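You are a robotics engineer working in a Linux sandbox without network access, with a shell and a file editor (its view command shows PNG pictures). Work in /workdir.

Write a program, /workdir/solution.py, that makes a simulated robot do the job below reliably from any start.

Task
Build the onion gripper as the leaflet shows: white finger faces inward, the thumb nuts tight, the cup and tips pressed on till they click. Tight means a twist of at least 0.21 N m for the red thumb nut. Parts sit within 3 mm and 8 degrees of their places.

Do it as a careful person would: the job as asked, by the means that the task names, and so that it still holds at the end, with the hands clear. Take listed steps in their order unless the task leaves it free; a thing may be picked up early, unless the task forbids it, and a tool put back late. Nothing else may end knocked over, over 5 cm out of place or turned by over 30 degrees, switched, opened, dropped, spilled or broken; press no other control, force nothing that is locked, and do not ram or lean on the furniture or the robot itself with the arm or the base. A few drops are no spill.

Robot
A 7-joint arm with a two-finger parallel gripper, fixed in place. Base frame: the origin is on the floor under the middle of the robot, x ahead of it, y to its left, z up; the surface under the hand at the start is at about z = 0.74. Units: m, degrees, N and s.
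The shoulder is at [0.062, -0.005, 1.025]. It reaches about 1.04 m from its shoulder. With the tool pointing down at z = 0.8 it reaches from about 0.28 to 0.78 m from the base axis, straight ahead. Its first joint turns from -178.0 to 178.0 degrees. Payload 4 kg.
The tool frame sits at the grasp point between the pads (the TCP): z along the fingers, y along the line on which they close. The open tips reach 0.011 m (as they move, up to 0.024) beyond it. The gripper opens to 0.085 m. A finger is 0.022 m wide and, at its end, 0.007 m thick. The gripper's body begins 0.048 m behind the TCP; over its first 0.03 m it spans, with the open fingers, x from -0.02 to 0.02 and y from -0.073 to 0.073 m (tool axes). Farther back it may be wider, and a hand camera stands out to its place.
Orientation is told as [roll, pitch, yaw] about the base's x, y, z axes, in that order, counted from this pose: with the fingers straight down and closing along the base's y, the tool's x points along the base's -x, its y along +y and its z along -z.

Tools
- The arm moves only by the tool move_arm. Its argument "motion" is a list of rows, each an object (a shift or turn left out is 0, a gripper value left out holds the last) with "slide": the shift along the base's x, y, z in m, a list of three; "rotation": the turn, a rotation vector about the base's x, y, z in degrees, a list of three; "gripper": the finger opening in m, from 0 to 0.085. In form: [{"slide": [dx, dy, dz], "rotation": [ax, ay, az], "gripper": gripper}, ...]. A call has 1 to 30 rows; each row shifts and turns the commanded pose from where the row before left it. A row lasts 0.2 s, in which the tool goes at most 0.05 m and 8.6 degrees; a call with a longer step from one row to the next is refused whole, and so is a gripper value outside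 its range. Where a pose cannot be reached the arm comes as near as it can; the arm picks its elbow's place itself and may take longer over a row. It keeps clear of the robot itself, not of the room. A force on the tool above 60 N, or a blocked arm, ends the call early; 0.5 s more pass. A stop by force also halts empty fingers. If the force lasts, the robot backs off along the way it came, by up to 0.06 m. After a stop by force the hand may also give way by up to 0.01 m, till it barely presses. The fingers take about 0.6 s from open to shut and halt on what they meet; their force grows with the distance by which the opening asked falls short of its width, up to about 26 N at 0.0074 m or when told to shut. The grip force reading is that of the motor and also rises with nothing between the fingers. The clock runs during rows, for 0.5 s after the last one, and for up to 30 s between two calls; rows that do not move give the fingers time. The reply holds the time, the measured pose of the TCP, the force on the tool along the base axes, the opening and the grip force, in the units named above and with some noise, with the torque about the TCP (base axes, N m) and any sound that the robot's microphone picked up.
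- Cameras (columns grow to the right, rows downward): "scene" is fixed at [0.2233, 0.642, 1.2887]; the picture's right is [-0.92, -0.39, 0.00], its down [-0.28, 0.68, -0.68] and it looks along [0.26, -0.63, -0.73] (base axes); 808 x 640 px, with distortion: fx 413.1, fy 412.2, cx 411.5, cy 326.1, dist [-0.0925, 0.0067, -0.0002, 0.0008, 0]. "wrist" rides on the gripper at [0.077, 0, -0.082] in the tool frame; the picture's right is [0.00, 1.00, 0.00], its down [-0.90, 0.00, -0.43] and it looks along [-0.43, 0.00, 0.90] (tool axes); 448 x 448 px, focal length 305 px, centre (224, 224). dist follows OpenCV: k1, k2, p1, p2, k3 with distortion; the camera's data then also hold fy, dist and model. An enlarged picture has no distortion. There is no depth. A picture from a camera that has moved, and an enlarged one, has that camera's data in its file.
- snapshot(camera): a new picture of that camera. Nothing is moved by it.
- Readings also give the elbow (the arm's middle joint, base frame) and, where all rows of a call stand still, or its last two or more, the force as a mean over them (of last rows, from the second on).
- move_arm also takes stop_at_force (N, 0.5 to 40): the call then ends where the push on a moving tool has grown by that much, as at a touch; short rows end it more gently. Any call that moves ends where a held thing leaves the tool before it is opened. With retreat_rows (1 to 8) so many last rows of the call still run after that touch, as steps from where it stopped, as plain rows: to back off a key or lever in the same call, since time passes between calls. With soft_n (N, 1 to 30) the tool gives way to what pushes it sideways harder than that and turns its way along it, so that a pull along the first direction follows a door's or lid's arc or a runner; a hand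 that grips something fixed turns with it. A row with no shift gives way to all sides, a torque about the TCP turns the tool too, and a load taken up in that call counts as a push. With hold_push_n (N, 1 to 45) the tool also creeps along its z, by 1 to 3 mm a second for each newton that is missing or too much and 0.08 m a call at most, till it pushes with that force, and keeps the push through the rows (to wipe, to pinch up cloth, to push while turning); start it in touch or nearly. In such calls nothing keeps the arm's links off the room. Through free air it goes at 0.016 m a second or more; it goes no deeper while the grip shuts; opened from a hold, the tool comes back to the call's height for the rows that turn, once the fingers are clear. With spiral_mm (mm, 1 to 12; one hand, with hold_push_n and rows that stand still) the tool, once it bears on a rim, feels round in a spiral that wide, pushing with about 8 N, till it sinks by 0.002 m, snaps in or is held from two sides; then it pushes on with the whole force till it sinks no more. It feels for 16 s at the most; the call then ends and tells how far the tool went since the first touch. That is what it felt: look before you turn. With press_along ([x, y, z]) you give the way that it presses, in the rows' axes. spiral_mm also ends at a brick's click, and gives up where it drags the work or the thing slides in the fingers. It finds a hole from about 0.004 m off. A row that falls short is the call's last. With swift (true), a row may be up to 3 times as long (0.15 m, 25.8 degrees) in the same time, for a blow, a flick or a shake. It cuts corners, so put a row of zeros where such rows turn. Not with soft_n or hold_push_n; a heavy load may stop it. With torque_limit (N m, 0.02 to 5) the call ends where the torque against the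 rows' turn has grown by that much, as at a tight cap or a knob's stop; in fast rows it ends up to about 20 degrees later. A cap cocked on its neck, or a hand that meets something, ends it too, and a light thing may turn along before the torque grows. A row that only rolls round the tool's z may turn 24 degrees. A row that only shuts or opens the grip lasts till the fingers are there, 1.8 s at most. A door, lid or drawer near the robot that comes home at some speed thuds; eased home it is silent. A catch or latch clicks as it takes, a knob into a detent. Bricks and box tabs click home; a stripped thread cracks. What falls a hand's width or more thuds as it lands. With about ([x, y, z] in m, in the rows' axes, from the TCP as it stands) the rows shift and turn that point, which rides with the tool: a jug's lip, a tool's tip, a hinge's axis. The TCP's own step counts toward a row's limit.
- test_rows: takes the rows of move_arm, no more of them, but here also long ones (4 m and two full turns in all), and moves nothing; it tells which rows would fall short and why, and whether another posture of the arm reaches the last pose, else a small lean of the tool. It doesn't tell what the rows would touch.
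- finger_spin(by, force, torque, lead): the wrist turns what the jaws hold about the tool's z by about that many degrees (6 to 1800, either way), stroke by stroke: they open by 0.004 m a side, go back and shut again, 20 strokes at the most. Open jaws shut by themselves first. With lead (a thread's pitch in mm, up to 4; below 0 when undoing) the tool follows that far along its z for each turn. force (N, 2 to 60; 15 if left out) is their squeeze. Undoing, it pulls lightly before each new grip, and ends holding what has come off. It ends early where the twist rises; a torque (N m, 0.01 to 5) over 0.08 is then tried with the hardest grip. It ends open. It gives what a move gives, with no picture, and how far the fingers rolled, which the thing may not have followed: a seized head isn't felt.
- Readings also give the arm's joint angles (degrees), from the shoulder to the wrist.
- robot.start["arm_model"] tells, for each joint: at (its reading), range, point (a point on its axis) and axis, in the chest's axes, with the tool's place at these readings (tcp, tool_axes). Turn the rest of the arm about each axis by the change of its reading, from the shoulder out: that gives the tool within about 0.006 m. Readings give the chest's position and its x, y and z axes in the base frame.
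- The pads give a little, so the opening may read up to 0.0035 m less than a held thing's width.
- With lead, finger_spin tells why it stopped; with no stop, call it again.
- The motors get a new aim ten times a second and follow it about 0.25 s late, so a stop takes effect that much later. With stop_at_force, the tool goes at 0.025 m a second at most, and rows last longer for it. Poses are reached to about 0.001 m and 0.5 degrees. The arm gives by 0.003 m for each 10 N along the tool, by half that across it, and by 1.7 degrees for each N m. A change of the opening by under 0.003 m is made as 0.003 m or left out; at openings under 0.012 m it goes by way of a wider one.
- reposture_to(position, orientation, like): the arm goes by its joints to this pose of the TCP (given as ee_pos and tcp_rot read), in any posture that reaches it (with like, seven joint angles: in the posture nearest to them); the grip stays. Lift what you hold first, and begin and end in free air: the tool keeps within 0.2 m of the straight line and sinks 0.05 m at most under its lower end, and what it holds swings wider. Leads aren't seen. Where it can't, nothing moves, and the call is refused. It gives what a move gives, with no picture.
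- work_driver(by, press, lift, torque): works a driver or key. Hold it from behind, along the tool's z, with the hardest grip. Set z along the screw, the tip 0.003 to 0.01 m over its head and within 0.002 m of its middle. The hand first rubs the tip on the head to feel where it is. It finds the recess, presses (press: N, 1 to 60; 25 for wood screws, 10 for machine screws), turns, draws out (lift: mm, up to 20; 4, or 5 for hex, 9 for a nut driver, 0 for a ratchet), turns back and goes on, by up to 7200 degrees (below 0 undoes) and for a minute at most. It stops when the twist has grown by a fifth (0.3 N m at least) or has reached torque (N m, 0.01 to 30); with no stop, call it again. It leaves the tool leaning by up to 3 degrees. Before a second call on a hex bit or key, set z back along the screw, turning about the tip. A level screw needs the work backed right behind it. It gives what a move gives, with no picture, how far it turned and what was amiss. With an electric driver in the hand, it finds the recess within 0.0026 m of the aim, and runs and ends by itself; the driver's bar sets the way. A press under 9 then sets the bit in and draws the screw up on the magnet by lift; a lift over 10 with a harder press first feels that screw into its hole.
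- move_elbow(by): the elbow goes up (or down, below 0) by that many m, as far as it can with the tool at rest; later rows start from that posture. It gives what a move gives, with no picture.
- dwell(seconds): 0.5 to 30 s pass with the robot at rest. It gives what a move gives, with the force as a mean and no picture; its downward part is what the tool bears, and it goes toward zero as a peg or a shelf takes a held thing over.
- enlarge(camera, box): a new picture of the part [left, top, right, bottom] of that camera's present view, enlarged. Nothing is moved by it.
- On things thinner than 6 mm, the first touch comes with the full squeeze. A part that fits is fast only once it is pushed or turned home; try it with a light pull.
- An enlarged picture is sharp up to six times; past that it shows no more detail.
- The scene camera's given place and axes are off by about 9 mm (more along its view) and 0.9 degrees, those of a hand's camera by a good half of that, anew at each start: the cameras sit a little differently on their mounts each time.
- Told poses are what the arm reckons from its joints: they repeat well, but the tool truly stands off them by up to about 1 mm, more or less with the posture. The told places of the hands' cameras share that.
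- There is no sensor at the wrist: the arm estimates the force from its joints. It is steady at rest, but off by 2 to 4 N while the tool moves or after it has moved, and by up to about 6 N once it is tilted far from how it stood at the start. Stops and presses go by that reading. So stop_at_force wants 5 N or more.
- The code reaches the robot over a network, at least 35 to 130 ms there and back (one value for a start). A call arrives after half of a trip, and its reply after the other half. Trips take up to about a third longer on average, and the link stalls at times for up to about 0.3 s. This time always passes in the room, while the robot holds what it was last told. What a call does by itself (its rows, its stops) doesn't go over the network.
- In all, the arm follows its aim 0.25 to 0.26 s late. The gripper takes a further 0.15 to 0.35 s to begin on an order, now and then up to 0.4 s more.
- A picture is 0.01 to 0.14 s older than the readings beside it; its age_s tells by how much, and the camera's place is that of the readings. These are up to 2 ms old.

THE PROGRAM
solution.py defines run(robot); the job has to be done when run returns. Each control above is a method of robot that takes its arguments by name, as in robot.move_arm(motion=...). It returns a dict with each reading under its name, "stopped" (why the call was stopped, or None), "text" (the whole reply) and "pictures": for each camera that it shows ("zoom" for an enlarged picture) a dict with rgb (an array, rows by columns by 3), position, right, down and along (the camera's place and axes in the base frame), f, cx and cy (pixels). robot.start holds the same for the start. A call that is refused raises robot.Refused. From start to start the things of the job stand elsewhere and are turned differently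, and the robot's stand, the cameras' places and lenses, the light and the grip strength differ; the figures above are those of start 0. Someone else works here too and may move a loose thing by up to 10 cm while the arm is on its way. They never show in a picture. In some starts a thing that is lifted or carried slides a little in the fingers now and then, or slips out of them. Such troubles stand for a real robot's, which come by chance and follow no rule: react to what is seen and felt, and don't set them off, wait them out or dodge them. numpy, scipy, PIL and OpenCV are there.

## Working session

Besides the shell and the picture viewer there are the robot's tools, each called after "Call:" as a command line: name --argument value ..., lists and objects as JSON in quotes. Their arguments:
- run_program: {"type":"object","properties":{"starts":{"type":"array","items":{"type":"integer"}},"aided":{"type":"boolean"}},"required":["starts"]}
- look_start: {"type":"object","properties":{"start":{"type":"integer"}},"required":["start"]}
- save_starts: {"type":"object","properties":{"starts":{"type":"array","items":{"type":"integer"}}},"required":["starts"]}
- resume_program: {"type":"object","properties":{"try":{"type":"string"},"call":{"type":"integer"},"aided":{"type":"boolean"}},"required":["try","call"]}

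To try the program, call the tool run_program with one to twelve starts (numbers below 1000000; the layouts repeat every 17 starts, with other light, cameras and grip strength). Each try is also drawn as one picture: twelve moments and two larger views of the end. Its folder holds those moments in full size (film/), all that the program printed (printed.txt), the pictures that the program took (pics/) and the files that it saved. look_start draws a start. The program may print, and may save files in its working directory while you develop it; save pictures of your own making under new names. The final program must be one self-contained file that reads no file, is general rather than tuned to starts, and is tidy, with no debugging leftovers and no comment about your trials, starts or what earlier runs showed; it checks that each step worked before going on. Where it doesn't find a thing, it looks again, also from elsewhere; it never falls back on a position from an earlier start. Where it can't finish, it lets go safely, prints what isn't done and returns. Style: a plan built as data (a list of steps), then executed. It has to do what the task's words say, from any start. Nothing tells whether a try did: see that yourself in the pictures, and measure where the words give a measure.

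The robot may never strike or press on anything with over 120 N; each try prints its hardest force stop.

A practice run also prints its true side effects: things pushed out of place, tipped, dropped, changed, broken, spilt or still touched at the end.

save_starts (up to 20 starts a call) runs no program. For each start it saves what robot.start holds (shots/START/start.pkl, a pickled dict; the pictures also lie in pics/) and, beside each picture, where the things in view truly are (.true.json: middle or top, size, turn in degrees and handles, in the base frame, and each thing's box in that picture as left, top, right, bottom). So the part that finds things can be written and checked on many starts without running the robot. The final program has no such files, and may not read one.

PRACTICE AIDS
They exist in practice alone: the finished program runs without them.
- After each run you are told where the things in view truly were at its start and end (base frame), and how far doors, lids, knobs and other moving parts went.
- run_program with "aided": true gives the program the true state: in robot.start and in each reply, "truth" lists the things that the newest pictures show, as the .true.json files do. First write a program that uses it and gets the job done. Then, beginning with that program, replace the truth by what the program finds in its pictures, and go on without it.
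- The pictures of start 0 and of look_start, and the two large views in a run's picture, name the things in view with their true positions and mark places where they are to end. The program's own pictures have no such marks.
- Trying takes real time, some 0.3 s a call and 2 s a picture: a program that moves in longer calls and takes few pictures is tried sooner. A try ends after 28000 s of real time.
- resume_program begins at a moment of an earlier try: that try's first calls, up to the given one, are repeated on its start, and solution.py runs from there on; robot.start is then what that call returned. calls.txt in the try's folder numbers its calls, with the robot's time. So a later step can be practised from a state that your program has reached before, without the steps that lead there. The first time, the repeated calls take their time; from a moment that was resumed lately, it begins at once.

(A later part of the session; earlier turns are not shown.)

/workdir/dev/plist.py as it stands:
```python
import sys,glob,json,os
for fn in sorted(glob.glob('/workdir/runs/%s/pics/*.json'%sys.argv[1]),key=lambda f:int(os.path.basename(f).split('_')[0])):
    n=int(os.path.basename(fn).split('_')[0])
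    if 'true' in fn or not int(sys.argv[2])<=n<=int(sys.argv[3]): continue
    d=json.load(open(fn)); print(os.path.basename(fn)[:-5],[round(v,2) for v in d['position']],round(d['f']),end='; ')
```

Call:
run_program --starts '[100,101,102,103,104,105,106,107,108,109,110,111]'

```text
start 100: the program ran to its end; ended at 1332 s after 961 calls; force stops 0; side effects: none; picture: runs/044_start100/film.png
truly, at the start (base frame, m): gripper palm middle [0.605, 0.17, 0.774], turned -147.0 degrees; bellows finger middle [0.386, 0.403, 0.791], turned 148.0 degrees; bellows finger middle [0.484, 0.5, 0.791], turned -40.0 degrees; bellows finger middle [0.531, 0.461, 0.791], turned -40.0 degrees; bellows finger middle [0.579, 0.421, 0.791], turned -40.0 degrees; spacer sleeve middle [0.728, 0.075, 0.751], turned -45.0 degrees; spacer sleeve middle [0.772, 0.031, 0.751], turned -45.0 degrees; spacer sleeve middle [0.796, -0.005, 0.751], turned -92.0 degrees; spacer sleeve middle [0.837, -0.049, 0.751], turned -116.0 degrees; suction stem middle [0.443, 0.432, 0.775], turned -125.0 degrees; clamp plate middle [0.882, 0.097, 0.761], turned -45.0 degrees; red thumb nut middle [0.687, 0.034, 0.752], turned -45.0 degrees; finger tip middle [0.435, 0.54, 0.756], turned -129.0 degrees; red thumb nut middle [0.731, -0.01, 0.752], turned -45.0 degrees; finger tip middle [0.398, 0.507, 0.756], turned 0.0 degrees; red thumb nut middle [0.775, -0.053, 0.752], turned -45.0 degrees
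truly, at the end (base frame, m): gripper palm middle [0.604, 0.17, 0.774], turned -147.0 degrees; bellows finger middle [0.577, 0.212, 0.811], turned 33.0 degrees; bellows finger middle [0.646, 0.197, 0.811], turned -57.0 degrees; bellows finger middle [0.562, 0.144, 0.811], turned 123.0 degrees; bellows finger middle [0.631, 0.128, 0.811], turned -148.0 degrees; suction stem middle [0.603, 0.17, 0.795], turned -152.0 degrees; clamp plate middle [0.604, 0.169, 0.793], turned 32.0 degrees; red thumb nut middle [0.586, 0.09, 0.804], turned 2.0 degrees; finger tip middle [0.562, 0.144, 0.862], turned 113.0 degrees; red thumb nut middle [0.622, 0.25, 0.804], turned 1.0 degrees; finger tip middle [0.577, 0.212, 0.862], turned -29.0 degrees; red thumb nut middle [0.524, 0.188, 0.804], turned -89.0 degrees; finger tip middle [0.646, 0.197, 0.862], turned -142.0 degrees; red thumb nut middle [0.684, 0.152, 0.804], turned 78.0 degrees; finger tip middle [0.631, 0.128, 0.862], turned -37.0 degrees; suction cup middle [0.603, 0.17, 0.833], turned -97.0 degrees
real 1155 cpu 94

start 101: the program ran to its end; ended at 1570 s after 1116 calls; force stops 0; side effects: none; picture: runs/044_start101/film.png
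truly, at the start (base frame, m): gripper palm middle [0.583, 0.4, 0.774], turned -34.0 degrees; bellows finger middle [0.331, 0.655, 0.791], turned 53.0 degrees; bellows finger middle [0.421, 0.61, 0.791], turned -48.0 degrees; bellows finger middle [0.457, 0.576, 0.791], turned -45.0 degrees; bellows finger middle [0.5, 0.532, 0.791], turned -45.0 degrees; spacer sleeve middle [0.658, 0.217, 0.751], turned -45.0 degrees; spacer sleeve middle [0.701, 0.173, 0.751], turned -45.0 degrees; spacer sleeve middle [0.763, 0.107, 0.751], turned 116.0 degrees; spacer sleeve middle [0.789, 0.085, 0.751], turned -45.0 degrees; suction stem middle [0.278, 0.598, 0.775], turned 61.0 degrees; clamp plate middle [0.811, 0.239, 0.761], turned -45.0 degrees; red thumb nut middle [0.617, 0.176, 0.752], turned -45.0 degrees; finger tip middle [0.343, 0.527, 0.756], turned 153.0 degrees; red thumb nut middle [0.66, 0.132, 0.752], turned -45.0 degrees; finger tip middle [0.408, 0.68, 0.756], turned -112.0 degrees; red thumb nut middle [0.704, 0.088, 0.752], turned -45.0 degrees
truly, at the end (base frame, m): gripper palm middle [0.583, 0.399, 0.774], turned -34.0 degrees; bellows finger middle [0.611, 0.441, 0.811], turned -34.0 degrees; bellows finger middle [0.555, 0.358, 0.811], turned 146.0 degrees; bellows finger middle [0.541, 0.427, 0.811], turned 56.0 degrees; bellows finger middle [0.624, 0.371, 0.811], turned -124.0 degrees; suction stem middle [0.582, 0.399, 0.795], turned 27.0 degrees; clamp plate middle [0.583, 0.4, 0.793], turned 56.0 degrees; red thumb nut middle [0.663, 0.415, 0.804], turned -82.0 degrees; finger tip middle [0.624, 0.371, 0.862], turned 149.0 degrees; red thumb nut middle [0.502, 0.384, 0.804], turned -78.0 degrees; finger tip middle [0.555, 0.358, 0.862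], turned 154.0 degrees; red thumb nut middle [0.598, 0.319, 0.804], turned 0.0 degrees; finger tip middle [0.611, 0.441, 0.862], turned -65.0 degrees; red thumb nut middle [0.567, 0.48, 0.804], turned 18.0 degrees; finger tip middle [0.541, 0.427, 0.862], turned -34.0 degrees; suction cup middle [0.582, 0.399, 0.833], turned -48.0 degrees
sleeve 4 on: the sleeve does not stand as it seemed to
finger 1 in: the finger is not gripped squarely
finger 4 in: the finger is not gripped squarely
cup on: the cup is not gripped squarely
real 1224 cpu 131

start 102: the program ran to its end; ended at 1252 s after 921 calls; force stops 0; side effects: none; picture: runs/044_start102/film.png
truly, at the start (base frame, m): gripper palm middle [0.466, 0.235, 0.774], turned -60.0 degrees; bellows finger middle [0.314, 0.528, 0.791], turned 67.0 degrees; bellows finger middle [0.218, 0.472, 0.791], turned -65.0 degrees; bellows finger middle [0.34, 0.473, 0.791], turned -40.0 degrees; bellows finger middle [0.387, 0.433, 0.791], turned -40.0 degrees; spacer sleeve middle [0.551, 0.111, 0.751], turned -45.0 degrees; spacer sleeve middle [0.595, 0.067, 0.751], turned -45.0 degrees; spacer sleeve middle [0.622, 0.039, 0.751], turned -150.0 degrees; spacer sleeve middle [0.683, -0.021, 0.751], turned -45.0 degrees; suction stem middle [0.301, 0.589, 0.771], turned -46.0 degrees; clamp plate middle [0.705, 0.133, 0.761], turned -45.0 degrees; red thumb nut middle [0.511, 0.069, 0.752], turned -45.0 degrees; finger tip middle [0.276, 0.455, 0.756], turned 131.0 degrees; red thumb nut middle [0.554, 0.026, 0.752], turned -45.0 degrees; finger tip middle [0.194, 0.52, 0.756], turned -85.0 degrees; red thumb nut middle [0.598, -0.018, 0.752], turned -45.0 degrees
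truly, at the end (base frame, m): gripper palm middle [0.466, 0.235, 0.774], turned -60.0 degrees; bellows finger middle [0.442, 0.279, 0.811], turned 30.0 degrees; bellows finger middle [0.424, 0.21, 0.811], turned 120.0 degrees; bellows finger middle [0.51, 0.26, 0.811], turned -61.0 degrees; bellows finger middle [0.491, 0.192, 0.811], turned -151.0 degrees; suction stem middle [0.467, 0.235, 0.795], turned -91.0 degrees; clamp plate middle [0.466, 0.234, 0.793], turned -61.0 degrees; red thumb nut middle [0.546, 0.214, 0.804], turned -112.0 degrees; finger tip middle [0.424, 0.21, 0.862], turned -170.0 degrees; red thumb nut middle [0.445, 0.156, 0.804], turned -3.0 degrees; finger tip middle [0.51, 0.26, 0.862], turned -41.0 degrees; red thumb nut middle [0.488, 0.314, 0.804], turned -13.0 degrees; finger tip middle [0.442, 0.279, 0.862], turned -71.0 degrees; red thumb nut middle [0.387, 0.257, 0.804], turned -101.0 degrees; finger tip middle [0.491, 0.192, 0.862], turned -71.0 degrees; suction cup middle [0.467, 0.235, 0.833], turned -41.0 degrees
real 1022 cpu 84

start 103: the program ran to its end; ended at 1352 s after 921 calls; force stops 0; side effects: none; picture: runs/044_start103/film.png
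truly, at the start (base frame, m): gripper palm middle [0.458, 0.256, 0.774], turned -164.0 degrees; bellows finger middle [0.291, 0.625, 0.791], turned 50.0 degrees; bellows finger middle [0.318, 0.543, 0.791], turned 146.0 degrees; bellows finger middle [0.386, 0.505, 0.791], turned -45.0 degrees; bellows finger middle [0.43, 0.461, 0.791], turned -45.0 degrees; spacer sleeve middle [0.587, 0.146, 0.751], turned -45.0 degrees; spacer sleeve middle [0.631, 0.102, 0.751], turned -45.0 degrees; spacer sleeve middle [0.65, 0.066, 0.751], turned -71.0 degrees; spacer sleeve middle [0.718, 0.014, 0.751], turned -45.0 degrees; suction stem middle [0.237, 0.524, 0.775], turned -102.0 degrees; clamp plate middle [0.74, 0.168, 0.761], turned -45.0 degrees; red thumb nut middle [0.546, 0.105, 0.752], turned -45.0 degrees; finger tip middle [0.326, 0.484, 0.756], turned -156.0 degrees; red thumb nut middle [0.59, 0.061, 0.752], turned -45.0 degrees; finger tip middle [0.217, 0.462, 0.756], turned -78.0 degrees; red thumb nut middle [0.634, 0.017, 0.752], turned -45.0 degrees
truly, at the end (base frame, m): gripper palm middle [0.458, 0.256, 0.774], turned -164.0 degrees; bellows finger middle [0.444, 0.304, 0.811], turned 16.0 degrees; bellows finger middle [0.41, 0.242, 0.811], turned 106.0 degrees; bellows finger middle [0.505, 0.27, 0.811], turned -74.0 degrees; bellows finger middle [0.472, 0.208, 0.811], turned -164.0 degrees; suction stem middle [0.457, 0.256, 0.795], turned -145.0 degrees; clamp plate middle [0.458, 0.256, 0.793], turned 16.0 degrees; red thumb nut middle [0.386, 0.296, 0.804], turned -130.0 degrees; finger tip middle [0.444, 0.304, 0.862], turned 160.0 degrees; red thumb nut middle [0.53, 0.217, 0.804], turned -107.0 degrees; finger tip middle [0.41,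 0.242, 0.862], turned -47.0 degrees; red thumb nut middle [0.497, 0.328, 0.804], turned -16.0 degrees; finger tip middle [0.505, 0.27, 0.862], turned 1.0 degrees; red thumb nut middle [0.418, 0.184, 0.804], turned -16.0 degrees; finger tip middle [0.472, 0.208, 0.862], turned -90.0 degrees; suction cup middle [0.457, 0.256, 0.833], turned -63.0 degrees
real 1146 cpu 93

start 104: the program ran to its end; ended at 1436 s after 990 calls; force stops 0; side effects: none; picture: runs/044_start104/film.png
truly, at the start (base frame, m): gripper palm middle [0.571, 0.299, 0.774], turned 29.0 degrees; bellows finger middle [0.256, 0.5, 0.791], turned -88.0 degrees; bellows finger middle [0.435, 0.586, 0.791], turned -71.0 degrees; bellows finger middle [0.449, 0.523, 0.791], turned -43.0 degrees; bellows finger middle [0.494, 0.481, 0.791], turned -43.0 degrees; spacer sleeve middle [0.658, 0.146, 0.751], turned -45.0 degrees; spacer sleeve middle [0.701, 0.102, 0.751], turned -45.0 degrees; spacer sleeve middle [0.732, 0.042, 0.751], turned -68.0 degrees; spacer sleeve middle [0.809, -0.008, 0.751], turned 71.0 degrees; suction stem middle [0.292, 0.537, 0.775], turned 142.0 degrees; clamp plate middle [0.811, 0.168, 0.761], turned -45.0 degrees; red thumb nut middle [0.617, 0.105, 0.752], turned -45.0 degrees; finger tip middle [0.369, 0.488, 0.756], turned 48.0 degrees; red thumb nut middle [0.66, 0.061, 0.752], turned -45.0 degrees; finger tip middle [0.354, 0.583, 0.756], turned 0.0 degrees; red thumb nut middle [0.704, 0.017, 0.752], turned -45.0 degrees
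truly, at the end (base frame, m): gripper palm middle [0.571, 0.299, 0.774], turned 28.0 degrees; bellows finger middle [0.527, 0.275, 0.811], turned 118.0 degrees; bellows finger middle [0.595, 0.255, 0.811], turned -153.0 degrees; bellows finger middle [0.548, 0.343, 0.811], turned 28.0 degrees; bellows finger middle [0.615, 0.322, 0.811], turned -62.0 degrees; suction stem middle [0.571, 0.298, 0.795], turned 110.0 degrees; clamp plate middle [0.57, 0.299, 0.793], turned 28.0 degrees; red thumb nut middle [0.547, 0.22, 0.804], turned -31.0 degrees; finger tip middle [0.615, 0.322, 0.862], turned 105.0 degrees; red thumb nut middle [0.492, 0.322, 0.804], turned -135.0 degrees; finger tip middle [0.527, 0.275, 0.862], turned -123.0 degrees; red thumb nut middle [0.594, 0.377, 0.804], turned -6.0 degrees; finger tip middle [0.595, 0.255, 0.862], turned -75.0 degrees; red thumb nut middle [0.649, 0.275, 0.804], turned -100.0 degrees; finger tip middle [0.548, 0.343, 0.862], turned -61.0 degrees; suction cup middle [0.571, 0.298, 0.833], turned 15.0 degrees
sleeve 4 on: the sleeve did not go in
nut 3 on: the nut does not stand as it seemed to
real 1170 cpu 102

start 105: the program ran to its end; ended at 1357 s after 945 calls; force stops 0; side effects: none; picture: runs/044_start105/film.png
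truly, at the start (base frame, m): gripper palm middle [0.568, 0.239, 0.774], turned 148.0 degrees; bellows finger middle [0.385, 0.573, 0.791], turned 52.0 degrees; bellows finger middle [0.467, 0.519, 0.791], turned -134.0 degrees; bellows finger middle [0.488, 0.474, 0.791], turned -46.0 degrees; bellows finger middle [0.532, 0.43, 0.791], turned -46.0 degrees; spacer sleeve middle [0.693, 0.111, 0.751], turned -45.0 degrees; spacer sleeve middle [0.737, 0.067, 0.751], turned -45.0 degrees; spacer sleeve middle [0.792, 0.029, 0.751], turned 38.0 degrees; spacer sleeve middle [0.824, -0.021, 0.751], turned -45.0 degrees; suction stem middle [0.447, 0.613, 0.771], turned -22.0 degrees; clamp plate middle [0.846, 0.133, 0.761], turned -45.0 degrees; red thumb nut middle [0.652, 0.07, 0.752], turned -45.0 degrees; finger tip middle [0.302, 0.466, 0.756], turned -46.0 degrees; red thumb nut middle [0.696, 0.026, 0.752], turned -45.0 degrees; finger tip middle [0.373, 0.419, 0.756], turned 78.0 degrees; red thumb nut middle [0.74, -0.018, 0.752], turned -45.0 degrees
truly, at the end (base frame, m): gripper palm middle [0.568, 0.24, 0.774], turned 147.0 degrees; bellows finger middle [0.595, 0.282, 0.811], turned -33.0 degrees; bellows finger middle [0.541, 0.198, 0.811], turned 147.0 degrees; bellows finger middle [0.526, 0.267, 0.811], turned 57.0 degrees; bellows finger middle [0.61, 0.213, 0.811], turned -123.0 degrees; suction stem middle [0.567, 0.24, 0.795], turned -54.0 degrees; clamp plate middle [0.568, 0.24, 0.793], turned 57.0 degrees; red thumb nut middle [0.55, 0.32, 0.804], turned 22.0 degrees; finger tip middle [0.61, 0.213, 0.862], turned -49.0 degrees; red thumb nut middle [0.487, 0.222, 0.804], turned -73.0 degrees; finger tip middle [0.526, 0.267, 0.862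], turned 61.0 degrees; red thumb nut middle [0.648, 0.257, 0.804], turned -67.0 degrees; finger tip middle [0.541, 0.198, 0.862], turned -124.0 degrees; red thumb nut middle [0.585, 0.16, 0.804], turned 17.0 degrees; finger tip middle [0.595, 0.282, 0.862], turned -124.0 degrees; suction cup middle [0.567, 0.24, 0.833], turned -79.0 degrees
sleeve 2 on: the sleeve does not stand as it seemed to
real 1107 cpu 89

start 106: the program ran to its end; ended at 1270 s after 953 calls; force stops 0; side effects: none; picture: runs/044_start106/film.png
truly, at the start (base frame, m): gripper palm middle [0.411, 0.217, 0.774], turned -76.0 degrees; bellows finger middle [0.263, 0.557, 0.791], turned -45.0 degrees; bellows finger middle [0.336, 0.523, 0.791], turned 27.0 degrees; bellows finger middle [0.351, 0.47, 0.791], turned -45.0 degrees; bellows finger middle [0.395, 0.426, 0.791], turned -45.0 degrees; spacer sleeve middle [0.552, 0.11, 0.751], turned -45.0 degrees; spacer sleeve middle [0.595, 0.066, 0.751], turned -45.0 degrees; spacer sleeve middle [0.609, 0.023, 0.751], turned 73.0 degrees; spacer sleeve middle [0.683, -0.041, 0.751], turned 118.0 degrees; suction stem middle [0.244, 0.504, 0.775], turned -121.0 degrees; clamp plate middle [0.705, 0.132, 0.761], turned -45.0 degrees; red thumb nut middle [0.511, 0.069, 0.752], turned -45.0 degrees; finger tip middle [0.237, 0.445, 0.756], turned 94.0 degrees; red thumb nut middle [0.554, 0.025, 0.752], turned -45.0 degrees; finger tip middle [0.173, 0.479, 0.756], turned -175.0 degrees; red thumb nut middle [0.598, -0.018, 0.752], turned -45.0 degrees
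truly, at the end (base frame, m): gripper palm middle [0.408, 0.218, 0.774], turned -77.0 degrees; bellows finger middle [0.418, 0.17, 0.811], turned -167.0 degrees; bellows finger middle [0.359, 0.207, 0.811], turned 103.0 degrees; bellows finger middle [0.396, 0.267, 0.811], turned 13.0 degrees; bellows finger middle [0.456, 0.23, 0.811], turned -77.0 degrees; suction stem middle [0.407, 0.218, 0.795], turned -168.0 degrees; clamp plate middle [0.408, 0.218, 0.793], turned -77.0 degrees; red thumb nut middle [0.477, 0.174, 0.804], turned -110.0 degrees; finger tip middle [0.359, 0.207, 0.862], turned 125.0 degrees; red thumb nut middle [0.364, 0.148, 0.804], turned -18.0 degrees; finger tip middle [0.456, 0.23, 0.862], turned -146.0 degrees; red thumb nut middle [0.451, 0.287, 0.804], turned -18.0 degrees; finger tip middle [0.396, 0.267, 0.862], turned -97.0 degrees; red thumb nut middle [0.338, 0.262, 0.804], turned -106.0 degrees; finger tip middle [0.418, 0.17, 0.862], turned -106.0 degrees; suction cup middle [0.407, 0.218, 0.833], turned -47.0 degrees
nut 4 on: the nut does not stand as it seemed to
real 1103 cpu 97

start 107: the program ran to its end; ended at 1443 s after 984 calls; force stops 0; side effects: none; picture: runs/044_start107/film.png
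truly, at the start (base frame, m): gripper palm middle [0.596, 0.298, 0.774], turned -40.0 degrees; bellows finger middle [0.327, 0.565, 0.791], turned -30.0 degrees; bellows finger middle [0.416, 0.567, 0.791], turned -39.0 degrees; bellows finger middle [0.465, 0.528, 0.791], turned -39.0 degrees; bellows finger middle [0.513, 0.49, 0.791], turned -39.0 degrees; spacer sleeve middle [0.658, 0.146, 0.751], turned -45.0 degrees; spacer sleeve middle [0.701, 0.102, 0.751], turned -45.0 degrees; spacer sleeve middle [0.745, 0.058, 0.751], turned -45.0 degrees; spacer sleeve middle [0.789, 0.014, 0.751], turned -45.0 degrees; suction stem middle [0.386, 0.531, 0.775], turned -19.0 degrees; clamp plate middle [0.811, 0.168, 0.761], turned -45.0 degrees; red thumb nut middle [0.617, 0.105, 0.752], turned -45.0 degrees; finger tip middle [0.379, 0.47, 0.756], turned 77.0 degrees; red thumb nut middle [0.66, 0.061, 0.752], turned -45.0 degrees; finger tip middle [0.316, 0.497, 0.756], turned 20.0 degrees; red thumb nut middle [0.704, 0.017, 0.752], turned -45.0 degrees
truly, at the end (base frame, m): gripper palm middle [0.596, 0.297, 0.774], turned -41.0 degrees; bellows finger middle [0.628, 0.335, 0.811], turned -41.0 degrees; bellows finger middle [0.564, 0.259, 0.811], turned 139.0 degrees; bellows finger middle [0.634, 0.265, 0.811], turned -131.0 degrees; bellows finger middle [0.558, 0.329, 0.811], turned 49.0 degrees; suction stem middle [0.595, 0.297, 0.795], turned -14.0 degrees; clamp plate middle [0.596, 0.298, 0.793], turned 49.0 degrees; red thumb nut middle [0.59, 0.379, 0.804], turned -9.0 degrees; finger tip middle [0.558, 0.329, 0.862], turned 66.0 degrees; red thumb nut middle [0.602, 0.216, 0.804], turned 15.0 degrees; finger tip middle [0.628, 0.335,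 0.862], turned -81.0 degrees; red thumb nut middle [0.678, 0.304, 0.804], turned -74.0 degrees; finger tip middle [0.564, 0.259, 0.862], turned -141.0 degrees; red thumb nut middle [0.514, 0.291, 0.804], turned -72.0 degrees; finger tip middle [0.634, 0.265, 0.862], turned -34.0 degrees; suction cup middle [0.595, 0.297, 0.833], turned -34.0 degrees
cup on: the cup is not gripped squarely
real 1199 cpu 95

start 108: the program ran to its end; ended at 1317 s after 893 calls; force stops 0; side effects: none; picture: runs/044_start108/film.png
truly, at the start (base frame, m): gripper palm middle [0.458, 0.212, 0.774], turned -56.0 degrees; bellows finger middle [0.369, 0.513, 0.791], turned 115.0 degrees; bellows finger middle [0.292, 0.534, 0.791], turned -98.0 degrees; bellows finger middle [0.413, 0.471, 0.791], turned -47.0 degrees; bellows finger middle [0.456, 0.425, 0.791], turned -47.0 degrees; spacer sleeve middle [0.623, 0.108, 0.751], turned -43.0 degrees; spacer sleeve middle [0.669, 0.065, 0.751], turned -43.0 degrees; spacer sleeve middle [0.701, 0.053, 0.751], turned 23.0 degrees; spacer sleeve middle [0.759, -0.02, 0.751], turned -43.0 degrees; suction stem middle [0.306, 0.481, 0.775], turned -47.0 degrees; clamp plate middle [0.776, 0.134, 0.761], turned -43.0 degrees; red thumb nut middle [0.584, 0.065, 0.752], turned -43.0 degrees; finger tip middle [0.253, 0.499, 0.756], turned 165.0 degrees; red thumb nut middle [0.629, 0.023, 0.752], turned -43.0 degrees; finger tip middle [0.317, 0.433, 0.756], turned 56.0 degrees; red thumb nut middle [0.674, -0.02, 0.752], turned -43.0 degrees
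truly, at the end (base frame, m): gripper palm middle [0.457, 0.212, 0.774], turned -56.0 degrees; bellows finger middle [0.429, 0.254, 0.811], turned 34.0 degrees; bellows finger middle [0.415, 0.184, 0.811], turned 124.0 degrees; bellows finger middle [0.485, 0.171, 0.811], turned -146.0 degrees; bellows finger middle [0.499, 0.24, 0.811], turned -56.0 degrees; suction stem middle [0.456, 0.212, 0.795], turned -88.0 degrees; clamp plate middle [0.457, 0.212, 0.793], turned 33.0 degrees; red thumb nut middle [0.538, 0.196, 0.804], turned -84.0 degrees; finger tip middle [0.485, 0.171, 0.862], turned 124.0 degrees; red thumb nut middle [0.441, 0.132, 0.804], turned -6.0 degrees; finger tip middle [0.499, 0.24, 0.862], turned 119.0 degrees; red thumb nut middle [0.473, 0.293, 0.804], turned -9.0 degrees; finger tip middle [0.415, 0.184, 0.862], turned -164.0 degrees; red thumb nut middle [0.377, 0.228, 0.804], turned -94.0 degrees; finger tip middle [0.429, 0.254, 0.862], turned -58.0 degrees; suction cup middle [0.456, 0.212, 0.833], turned -104.0 degrees
sleeve 4 on: the sleeve does not stand as it seemed to
real 1066 cpu 88

start 109: the program ran to its end; ended at 1260 s after 904 calls; force stops 0; side effects: none; picture: runs/044_start109/film.png
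truly, at the start (base frame, m): gripper palm middle [0.515, 0.166, 0.774], turned 78.0 degrees; bellows finger middle [0.366, 0.493, 0.791], turned -144.0 degrees; bellows finger middle [0.3, 0.446, 0.791], turned -59.0 degrees; bellows finger middle [0.455, 0.43, 0.791], turned -45.0 degrees; bellows finger middle [0.499, 0.386, 0.791], turned -45.0 degrees; spacer sleeve middle [0.658, 0.075, 0.751], turned -45.0 degrees; spacer sleeve middle [0.701, 0.031, 0.751], turned -45.0 degrees; spacer sleeve middle [0.745, -0.012, 0.751], turned -45.0 degrees; spacer sleeve middle [0.816, -0.066, 0.751], turned -55.0 degrees; suction stem middle [0.347, 0.406, 0.775], turned 152.0 degrees; clamp plate middle [0.811, 0.097, 0.761], turned -45.0 degrees; red thumb nut middle [0.617, 0.034, 0.752], turned -45.0 degrees; finger tip middle [0.268, 0.418, 0.756], turned -45.0 degrees; red thumb nut middle [0.66, -0.01, 0.752], turned -45.0 degrees; finger tip middle [0.296, 0.386, 0.756], turned -150.0 degrees; red thumb nut middle [0.704, -0.053, 0.752], turned -45.0 degrees
truly, at the end (base frame, m): gripper palm middle [0.515, 0.166, 0.774], turned 78.0 degrees; bellows finger middle [0.467, 0.177, 0.811], turned 78.0 degrees; bellows finger middle [0.505, 0.117, 0.811], turned 168.0 degrees; bellows finger middle [0.565, 0.156, 0.811], turned -102.0 degrees; bellows finger middle [0.526, 0.214, 0.811], turned -12.0 degrees; suction stem middle [0.515, 0.165, 0.795], turned 80.0 degrees; clamp plate middle [0.515, 0.166, 0.793], turned -12.0 degrees; red thumb nut middle [0.446, 0.121, 0.804], turned -56.0 degrees; finger tip middle [0.467, 0.177, 0.862], turned -73.0 degrees; red thumb nut middle [0.584, 0.21, 0.804], turned -48.0 degrees; finger tip middle [0.505,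 0.117, 0.862], turned 138.0 degrees; red thumb nut middle [0.47, 0.235, 0.804], turned -136.0 degrees; finger tip middle [0.565, 0.156, 0.862], turned -12.0 degrees; red thumb nut middle [0.56, 0.097, 0.804], turned -118.0 degrees; finger tip middle [0.526, 0.214, 0.862], turned -102.0 degrees; suction cup middle [0.515, 0.165, 0.833], turned -101.0 degrees
cup on: the cup does not stand as it seemed to
real 1026 cpu 95

start 110: the program ran to its end; ended at 1269 s after 915 calls; force stops 0; side effects: none; picture: runs/044_start110/film.png
truly, at the start (base frame, m): gripper palm middle [0.403, 0.216, 0.774], turned 128.0 degrees; bellows finger middle [0.188, 0.513, 0.791], turned -4.0 degrees; bellows finger middle [0.256, 0.477, 0.791], turned 58.0 degrees; bellows finger middle [0.351, 0.47, 0.791], turned -45.0 degrees; bellows finger middle [0.394, 0.426, 0.791], turned -45.0 degrees; spacer sleeve middle [0.551, 0.111, 0.751], turned -45.0 degrees; spacer sleeve middle [0.595, 0.067, 0.751], turned -45.0 degrees; spacer sleeve middle [0.625, 0.023, 0.751], turned -178.0 degrees; spacer sleeve middle [0.666, -0.025, 0.751], turned 124.0 degrees; suction stem middle [0.319, 0.591, 0.771], turned -54.0 degrees; clamp plate middle [0.705, 0.133, 0.761], turned -45.0 degrees; red thumb nut middle [0.511, 0.069, 0.752], turned -45.0 degrees; finger tip middle [0.286, 0.551, 0.756], turned -174.0 degrees; red thumb nut middle [0.554, 0.026, 0.752], turned -45.0 degrees; finger tip middle [0.298, 0.456, 0.756], turned -176.0 degrees; red thumb nut middle [0.598, -0.018, 0.752], turned -45.0 degrees
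truly, at the end (base frame, m): gripper palm middle [0.403, 0.216, 0.774], turned 128.0 degrees; bellows finger middle [0.434, 0.176, 0.811], turned -142.0 degrees; bellows finger middle [0.373, 0.256, 0.811], turned 38.0 degrees; bellows finger middle [0.364, 0.186, 0.811], turned 128.0 degrees; bellows finger middle [0.443, 0.248, 0.811], turned -52.0 degrees; suction stem middle [0.403, 0.217, 0.795], turned -75.0 degrees; clamp plate middle [0.402, 0.216, 0.793], turned -52.0 degrees; red thumb nut middle [0.485, 0.207, 0.804], turned -106.0 degrees; finger tip middle [0.434, 0.176, 0.862], turned 150.0 degrees; red thumb nut middle [0.393, 0.135, 0.804], turned 6.0 degrees; finger tip middle [0.443, 0.248, 0.862], turned 159.0 degrees; red thumb nut middle [0.413, 0.298, 0.804], turned 6.0 degrees; finger tip middle [0.373, 0.256, 0.862], turned -74.0 degrees; red thumb nut middle [0.322, 0.226, 0.804], turned -85.0 degrees; finger tip middle [0.364, 0.186, 0.862], turned -157.0 degrees; suction cup middle [0.403, 0.217, 0.833], turned -110.0 degrees
real 1129 cpu 88

start 111: the program ran to its end; ended at 1481 s after 1093 calls; force stops 0; side effects: none; picture: runs/044_start111/film.png
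truly, at the start (base frame, m): gripper palm middle [0.537, 0.247, 0.774], turned -27.0 degrees; bellows finger middle [0.283, 0.491, 0.791], turned 100.0 degrees; bellows finger middle [0.383, 0.522, 0.791], turned -46.0 degrees; bellows finger middle [0.426, 0.477, 0.791], turned -46.0 degrees; bellows finger middle [0.469, 0.432, 0.791], turned -46.0 degrees; spacer sleeve middle [0.622, 0.11, 0.751], turned -45.0 degrees; spacer sleeve middle [0.666, 0.066, 0.751], turned -45.0 degrees; spacer sleeve middle [0.71, 0.007, 0.751], turned -134.0 degrees; spacer sleeve middle [0.752, -0.007, 0.751], turned -166.0 degrees; suction stem middle [0.339, 0.462, 0.775], turned 65.0 degrees; clamp plate middle [0.776, 0.132, 0.761], turned -45.0 degrees; red thumb nut middle [0.581, 0.069, 0.752], turned -45.0 degrees; finger tip middle [0.239, 0.471, 0.756], turned -46.0 degrees; red thumb nut middle [0.625, 0.025, 0.752], turned -45.0 degrees; finger tip middle [0.319, 0.548, 0.756], turned 10.0 degrees; red thumb nut middle [0.669, -0.018, 0.752], turned -45.0 degrees
truly, at the end (base frame, m): gripper palm middle [0.536, 0.247, 0.774], turned -27.0 degrees; bellows finger middle [0.492, 0.27, 0.811], turned 63.0 degrees; bellows finger middle [0.513, 0.203, 0.811], turned 153.0 degrees; bellows finger middle [0.558, 0.292, 0.811], turned -28.0 degrees; bellows finger middle [0.58, 0.224, 0.811], turned -117.0 degrees; suction stem middle [0.535, 0.247, 0.795], turned 69.0 degrees; clamp plate middle [0.535, 0.247, 0.793], turned 62.0 degrees; red thumb nut middle [0.561, 0.169, 0.804], turned 8.0 degrees; finger tip middle [0.513, 0.203, 0.862], turned -149.0 degrees; red thumb nut middle [0.457, 0.222, 0.804], turned -38.0 degrees; finger tip middle [0.492, 0.27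, 0.862], turned 12.0 degrees; red thumb nut middle [0.614, 0.272, 0.804], turned -56.0 degrees; finger tip middle [0.558, 0.292, 0.862], turned -135.0 degrees; red thumb nut middle [0.51, 0.325, 0.804], turned 32.0 degrees; finger tip middle [0.58, 0.224, 0.862], turned -29.0 degrees; suction cup middle [0.535, 0.247, 0.833], turned -33.0 degrees
cup on: the cup has shifted in the hand
real 1203 cpu 100
```

```bash
cd /workdir; for s in 101 104 107 111; do echo "== $s"; grep -B5 -A1 "SETBACK" runs/044_start$s/notes.txt | grep -v STATE | cut -c1-170; done; cat dev/show.py
```

```text
== 101
[136 179s] confirm sleeve [-0.31  0.14  0.16] 0.0 0.91
[136 179s] ===== sleeve 4 on
[140 184s] watch A sleeve [788.1  83.5 743.1] 0.0 single [ 0.4 -0.   1.5] 0.96
[143 187s] watch B sleeve agreement 0.07
[143 187s] SETBACK sleeve 4 on the sleeve does not stand as it seemed to [0.786 0.084 0.792]
--
[185 242s] watch A finger [457.1 573.4 742.8] -45.1 single [ 0.1  0.  -0.5] 0.99
[188 246s] watch B finger [457.2 573.5 742.2] -45.1 single [-0.3  0.4  1. ] 0.75
[190 249s] watch C finger [457.4 573.4 741.6] -45.2 single [-0.3  0.9  1.7] 0.66
[196 254s] gripped finger 0.016 43.6 lean 0.3
[197 254s] held finger [-0.9  -0.09  0.   -0.   -0.   -0.06] 0.51 0.016
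[197 254s] SETBACK finger 1 in the finger is not gripped squarely [0.457 0.574 0.828]
--
[296 370s] watch A finger [421.5 607.7 742.9] -48.1 single [ 0.3 -0.2 -1. ] 0.93
[299 374s] watch B finger [421.9 607.5 741.1] -48.1 single [-0.1  0.2  0.4] 0.99
[301 376s] watch C finger [421.9 607.7 741.8] -48.2 single [-0.1  0.4  0.7] 0.92
[307 382s] gripped finger 0.016 43.4 lean 8.1
[308 382s] held finger [ 0.06  0.35  0.   -0.    0.   -1.8 ] 0.52 0.016
[308 382s] SETBACK finger 4 in the finger is not gripped squarely [0.423 0.606 0.829]
--
[923 1328s] watch A cup [419.9 509.4 743. ] 0.0 single [0.  0.1 0.2] 0.99
[926 1334s] watch B cup [420.  509.3 742.2] 0.0 single [0.5 0.6 0.9] 0.97
[928 1336s] watch C cup [420.1 509.4 742.1] 0.0 single [0.6 0.8 0.7] 0.95
[931 1339s] gripped cup 0.0331 44.1 lean 0.3
[932 1339s] held cup [-0.71  0.03 -0.   -0.   -0.    0.  ] 0.56 0.0331
[932 1339s] SETBACK cup on the cup is not gripped squarely [0.42  0.51  0.774]
== 104
[169 208s] palm [-0.17 -0.06 -0.17] 0.01 0.99
[170 210s] settled [ 0.09  0.14 35.49] [ 0.03 -0.04 -0.23]
[171 212s] down [ 1.06  0.61 35.63] [-0.1 -0.1  0.9] True
[172 216s] felt [ 2.34  0.78 20.91] [0.4 0.1 0.3] stopped in row 3: it sank and bears again, or is held from two sides; the commanded pose is now the measured one
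[173 221s] felt [2.34 0.99 3.75] [0.1 0.2 2.3] stopped in row 3: it sank and bears again, or is held from two sides; the commanded pose is now the measured one
[173 221s] SETBACK sleeve 4 on the sleeve did not go in [0.65  0.276 0.81 ]
--
[581 826s] confirm nut [ 0.12 -0.53  0.96] 0.0 0.84
[581 826s] ===== nut 3 on
[585 831s] watch A nut [661.6  60.3 744.5] 0.0 single [-0.1 -0.  -0.1] 0.71
[588 835s] watch B nut agreement 0.0
[588 835s] SETBACK nut 3 on the nut does not stand as it seemed to [0.662 0.061 0.794]
== 107
[810 1208s] watch A cup [435.  458.7 744.1] 0.0 single [0.2 0.2 0.7] 0.97
[813 1213s] watch B cup [434.9 458.7 743.4] 0.0 single [1.  1.1 1.5] 0.95
[815 1216s] watch C cup [435.4 459.4 744.1] 0.0 single [0.3 0.3 0.3] 0.91
[817 1218s] gripped cup 0.0331 26.8 lean 0.2
[818 1218s] held cup [-0.27  0.18 -0.   -0.    0.   -0.  ] 0.6 0.0331
[818 1218s] SETBACK cup on the cup is not gripped squarely [0.435 0.459 0.775]
== 111
[884 1194s] gripped cup 0.0337 21.9 lean 0.3
[885 1194s] held cup [-0.44 -0.6   0.    0.   -0.    0.  ] 0.72 0.0337
[888 1199s] palm [ 0.22 -0.33  0.4 ] -0.44 0.97
[891 1201s] held cup [ 0.02 -0.57  0.42  0.   -0.11 -0.  ] 0.47 0.0333
[891 1201s]    slid [ 0.07 -0.54  0.32 -0.   -0.05  0.  ] 0.44
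[891 1201s] SETBACK cup on the cup has shifted in the hand [0.535 0.246 0.893]
# show.py ncols fits...  : refit with the current code and overlay
import sys; sys.path.insert(0,'/workdir/dev')
from dbg import *
S=load_all(*FILES)
from sol import *
ims=[]
for fn in sys.argv[2:]:
    d=load_fit(S,fn)
    pose,q=fit([d['view']],d['shape'],d['guess'],d['freedom'],d['reaches'])
    c=inverse(d['guess'])@pose
    print(fn.split('/')[-1],'was %.2f now %.2f'%(d['res'][1],q),np.round(c[:3,3]*1000,2),np.round(turn_between(np.eye(4),c),1))
    ims.append(overlay(S,d['view'],d['shape'],pose,1))
if int(sys.argv[1]): tile(ims,int(sys.argv[1]))
```

```bash
cd /workdir; python3 dev/show.py 3 runs/044_start101/fits/0197* runs/044_start101/fits/0308* runs/044_start101/fits/0932* runs/044_start107/fits/0818* runs/044_start111/fits/0885* runs/044_start111/fits/0891*; sed -n '/169 208s/,/===== finger 1/p' runs/044_start104/notes.txt | cut -c1-160; grep -h "held cup\|held finger" runs/044*/notes.txt | awk '{print $4, $(NF-1)}' | sort | uniq -c | awk '{printf "%s %s x%s; ",$2,$3,$1}'
```

```text
0197_055_check_held_FINGER.pkl was 0.51 now 0.51 [-0.9  -0.09  0.  ] [ 0.  -0.  -0.1]
0308_083_check_held_FINGER.pkl was 0.52 now 0.51 [0.06 0.34 0.  ] [-0.   0.  -1.8]
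0932_143_check_held_CUP.pkl was 0.56 now 0.57 [-0.7   0.02 -0.  ] [-0. -0.  0.]
0818_133_check_held_CUP.pkl was 0.60 now 0.61 [-0.27  0.18  0.  ] [-0.  0. -0.]
0885_134_check_held_CUP.pkl was 0.72 now 0.71 [-0.43 -0.59  0.  ] [ 0. -0.  0.]
0891_136_check_held_CUP.pkl was 0.47 now 0.45 [ 0.03 -0.56  0.41] [ 0.  -0.1  0. ]
[169 208s] palm [-0.17 -0.06 -0.17] 0.01 0.99
[170 210s] settled [ 0.09  0.14 35.49] [ 0.03 -0.04 -0.23]
[171 212s] down [ 1.06  0.61 35.63] [-0.1 -0.1  0.9] True
[172 216s] felt [ 2.34  0.78 20.91] [0.4 0.1 0.3] stopped in row 3: it sank and bears again, or is held from two sides; the commanded pose is now the measured o
[173 221s] felt [2.34 0.99 3.75] [0.1 0.2 2.3] stopped in row 3: it sank and bears again, or is held from two sides; the commanded pose is now the measured one
[173 221s] SETBACK sleeve 4 on the sleeve did not go in [0.65  0.276 0.81 ]
[173 221s] STATE setback173.pkl call 173
[181 238s] palm near [0.573  0.299  0.7408] 29.2 0.99
[189 250s] watch A sleeve [808.1 -11.2 744.6] 0.0 single [ 0.2 -0.3  2. ] 0.95
[192 253s] watch B sleeve [808.3 -11.7 746.9] 0.0 single [-0.2  0.1 -0.6] 0.92
[194 255s] watch C sleeve [808.3 -11.5 746.5] 0.0 single [ 0.1  0.  -0.1] 0.91
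[200 260s] gripped sleeve 0.0148 42.9 lean 12.0
[201 260s] held sleeve [ 0.3  -0.02 -0.   -0.    0.   -0.  ] 0.88 0.0148
[204 265s] palm [-1.07  0.04  0.08] 0.01 0.99
[207 267s] held sleeve [-0.13  0.07  0.64 -0.   -0.47 -0.  ] 0.81 0.0148
[208 267s] palm [ 0.23 -0.3   0.06] -0.12 0.99
[213 272s] settled [-0.58 -0.36 34.83] [0.09 0.25 0.03]
[214 274s] down [-0.05  0.94 22.34] [0.4 0.5 0.7] True
[215 293s] felt [-0.13  0.6   2.27] [ 0.  -1.8  7.7] None
[218 296s] confirm sleeve [-0.47  0.03  2.4 ] 0.0 0.79
[218 296s] STATE state06.pkl call 218
[218 296s] ===== finger 1 in
cup 0.47 x1; cup 0.56 x1; cup 0.6 x1; cup 0.64 x1; cup 0.69 x1; cup 0.72 x1; cup 0.74 x1; cup 0.76 x1; cup 0.82 x3; cup 0.83 x2; cup 0.84 x3; cup 0.85 x1; cup 0.86 x3; cup 0.87 x3; cup 0.88 x3; cup 0.89 x1; cup 0.9 x1; finger 0.51 x1; finger 0.52 x1; finger 0.62 x1; finger 0.63 x1; finger 0.71 x3; finger 0.72 x3; finger 0.73 x2; finger 0.74 x2; finger 0.75 x3; finger 0.76 x3; finger 0.77 x4; finger 0.78 x3; finger 0.79 x6; finger 0.8 x4; finger 0.81 x3; finger 0.82 x5; finger 0.83 x7; finger 0.84 x3; finger 0.85 x4; finger 0.86 x2; finger 0.87 x2; finger 0.88 x6; finger 0.89 x5; finger 0.9 x1; finger 0.91 x6; finger 0.92 x2; finger 0.93 x2; finger 0.94 x3; finger 0.95 x2; finger 0.96 x3; finger 0.97 x1; finger 0.98 x3; finger 0.99 x1; 
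```

View /workdir/pics/a.png

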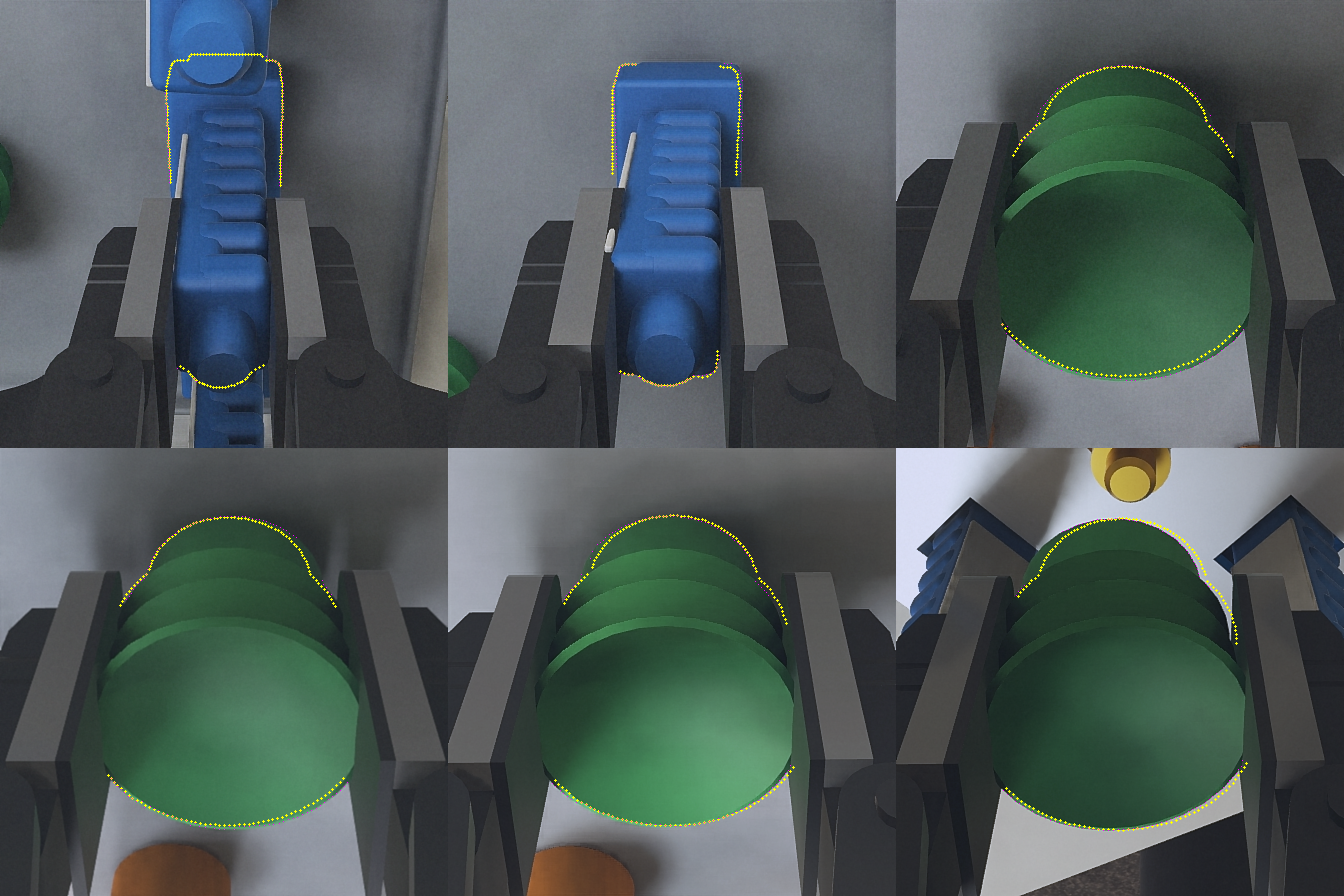

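```bash
cd /workdir; for d in 025_start3 027_start22; do echo == $d; cat runs/$d/printed.txt | head; grep -A8 "plate slipped" runs/$d/notes.txt | cut -c1-170; ls runs/$d/film; done; grep -l "DROP plate" runs/*/notes.txt; ls -d runs/02[6-9]* runs/03[0-1]* | tr '\n' ' '
```

```text
== 025_start3
plate on: the plate slipped out of the hand
plate on: there is no way to take the part
plate on: there is no way to take the part
plate on: there is no way to take the part
plate on: there is no way to take the part
plate on: there is no way to take the part
GAVE UP at plate on
real 233 cpu 30
[287 353s] SETBACK plate on the plate slipped out of the hand [0.544 0.263 0.908]
[287 353s] STATE setback287.pkl call 287
[290 356s] palm near [0.5686 0.2388 0.7397] -32.2 0.77
[291 356s] confirm plate [-0.19 -0.08 -1.45] 0.2 0.26
[297 367s] confirm plate [-0.65 -0.32  1.23] 0.3 0.21
[306 382s] studied plate [510.2 348.8 788.6] lean 29 169 0.93
[306 382s] guess tip 0.0 [0.528 0.378 0.756]
[306 382s] SETBACK plate on there is no way to take the part [0.48  0.389 0.91 ]
[306 382s] STATE setback306.pkl call 306
00_0s.png
01_19s.png
02_43s.png
03_59s.png
04_80s.png
05_118s.png
06_150s.png
07_186s.png
08_235s.png
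09_279s.png
10_349s.png
11_427s.png
== 027_start22
sleeve 2 on: the sleeve does not stand as it seemed to
plate on: the plate slipped out of the hand
real 1136 cpu 56
[320 372s] SETBACK plate on the plate slipped out of the hand [0.685 0.198 0.908]
[320 372s] STATE setback320.pkl call 320
[333 387s] studied plate [748.2 239.5 769.1] lean 7 -45 0.91
[336 391s] watch A plate [748.5 239.6 766.1] -22.8 single [ 0.2 -0.3  0.9] 1.0
[339 394s] watch B plate [748.6 239.2 767. ] -22.8 single [-0.1 -0.  -0. ] 1.0
[343 399s] gripped plate 0.0633 23.4 lean 6.4
[344 399s] held plate [ 0.   -0.08  0.2  -0.05 -0.08 -0.28] 1.0 0.0633
[347 404s] palm [-0.27  0.07 -0.15] 0.11 1.0
[350 406s] held plate [-0.03  0.08 -0.11  0.03 -0.06 -0.04] 0.95 0.0633
00_0s.png
01_40s.png
02_76s.png
03_122s.png
04_198s.png
05_307s.png
06_430s.png
07_601s.png
08_747s.png
09_922s.png
10_1080s.png
11_1316s.png
runs/043_start37/notes.txt
runs/043_start63/notes.txt
runs/043_start66/notes.txt
runs/026_start3 runs/027_start17 runs/027_start18 runs/027_start19 runs/027_start21 runs/027_start22 runs/027_start23 runs/027_start24 runs/027_start3 runs/028_start19 runs/029_start22 runs/030_start19 runs/031_start3 
```

```bash
cd /workdir; for d in 026_start3 027_start3 031_start3; do echo == $d; cat runs/$d/printed.txt | head -5| cut -c1-200; done; grep -A14 "slipped\|=====.*plate on" runs/031_start3/notes.txt | cut -c1-170 | head -40; python3 dev/plist.py 025_start3 286 310; echo;  python3 dev/plist.py 043_start37 316 332; echo; python3 dev/plist.py 043_start66 352 366; echo; python3 dev/plist.py 043_start66 405 415
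```

```text
== 026_start3
18 [0.505 0.28  0.908] 0.9083636479149833
0 350.4 [0.769 0.063 0.859] 0.0632 [ 0.1  0.3 -2.1] [-0.06, 0.26, -0.01] None
3 352.6 [0.747 0.086 0.908] 0.0632 [ 1.6  0.5 -0.4] [-0.27, 0.22, -0.11] None
6 354.0 [0.693 0.152 0.908] 0.0632 [ 0.4 -1.7 -0.8] [-0.14, 0.0, 0.01] None
9 355.4 [0.635 0.206 0.909] 0.0632 [0.9 0.7 0.2] [-0.35, -0.03, -0.06] None
== 027_start3
tip 2 on: the tip did not click
real 1165 cpu 52
== 031_start3
real 76 cpu 12
286_wrist [0.61, 0.16, 1.05] 305; 290_zoom [0.61, 0.16, 0.96] 722; 291_wrist [0.61, 0.16, 0.96] 305; 296_zoom [0.61, 0.16, 0.97] 1067; 299_zoom [0.84, 0.12, 0.96] 525; 308_zoom [0.82, 0.13, 1.14] 366; 310_wrist [0.81, 0.01, 0.99] 305; 
321_zoom [0.61, 0.15, 0.97] 1034; 324_zoom [0.83, 0.12, 0.96] 538; 
354_zoom [0.83, 0.15, 1.14] 364; 356_zoom [0.84, 0.05, 1.14] 364; 358_zoom [0.87, 0.08, 0.96] 523; 
406_zoom [0.77, 0.42, 1.14] 364; 409_zoom [0.81, 0.33, 1.14] 365; 412_zoom [0.47, 0.47, 1.14] 361; 415_zoom [0.54, 0.4, 1.14] 363; 
```

```bash
cd /workdir; rm -rf dev/old5; mkdir dev/old5; cp dev/[a-h]_*.py dev/old5/; cat dev/ed.py; for r in 025_start3 043_start37 043_start66 043_start63 027_start22; do echo $r $(ls runs/$r/pics/*.png | wc -l) $(ls runs/$r/pics/*.png | xargs -n1 basename | sort -n | tail -1); done; head -3 runs/043_start37/calls.txt; sed -n 318,326p runs/043_start37/calls.txt | cut -c1-150; python3 dev/plist.py 043_start37 425 460; cat runs/043_start37/pics/321_zoom.json; ls runs/043_start37/pics | grep true | tail -3
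```

```text
def sub(fn,a,b,n=1):
    fn='/workdir/dev/'+fn
    s=open(fn).read(); assert s.count(a)>=1,(fn,a); open(fn,'w').write(s.replace(a,b) if n==0 else s.replace(a,b,n))
def between(fn,a,b,new):
    fn='/workdir/dev/'+fn
    s=open(fn).read(); i=s.index(a); j=s.index(b,i) if b else len(s); open(fn,'w').write(s[:i]+new+s[j:])
025_start3 120 368_zoom.png
043_start37 205 552_scene.png
043_start66 430 1034_zoom.png
043_start63 123 389_wrist.png
027_start22 215 1071_zoom.png
1 0.1 s snapshot
2 1.4 s move_arm
3 4.0 s reposture_to
318 365.2 s move_arm
319 366.1 s move_arm
320 367.5 s move_arm
321 368.8 s move_arm
322 368.9 s enlarge
323 370.1 s move_arm
324 370.9 s move_arm
325 370.9 s enlarge
326 371.4 s snapshot
427_zoom [0.32, 0.4, 1.14] 361; 428_scene [0.23, -0.49, 1.29] 419; 430_zoom [0.53, -0.05, 1.13] 358; 431_scene [0.23, -0.49, 1.29] 419; 433_zoom [0.81, 0.34, 1.14] 367; 434_scene [0.23, -0.49, 1.29] 419; 438_zoom [0.54, 0.23, 1.14] 368; 440_zoom [0.54, 0.23, 1.14] 367; 441_scene [0.23, -0.49, 1.29] 419; 444_zoom [0.52, 0.23, 1.14] 367; 446_zoom [0.54, 0.23, 1.14] 367; 449_zoom [0.64, -0.12, 1.14] 366; 451_zoom [0.43, 0.49, 1.14] 367; 452_scene [0.23, -0.49, 1.29] 419; 455_zoom [0.65, -0.04, 1.14] 368; 456_scene [0.23, -0.49, 1.29] 419; 458_zoom [0.66, 0.5, 1.14] 369; 459_scene [0.23, -0.49, 1.29] 419; {"position": [0.6065, 0.1549, 0.9724], "right": [-0.5324, -0.8465, 0.0028], "down": [-0.7629, 0.4811, 0.4319], "along": [-0.367, 0.2278, -0.9019], "f": 1034.4, "cx": 227.4, "cy": 213.8, "age_s": 0.025}
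```

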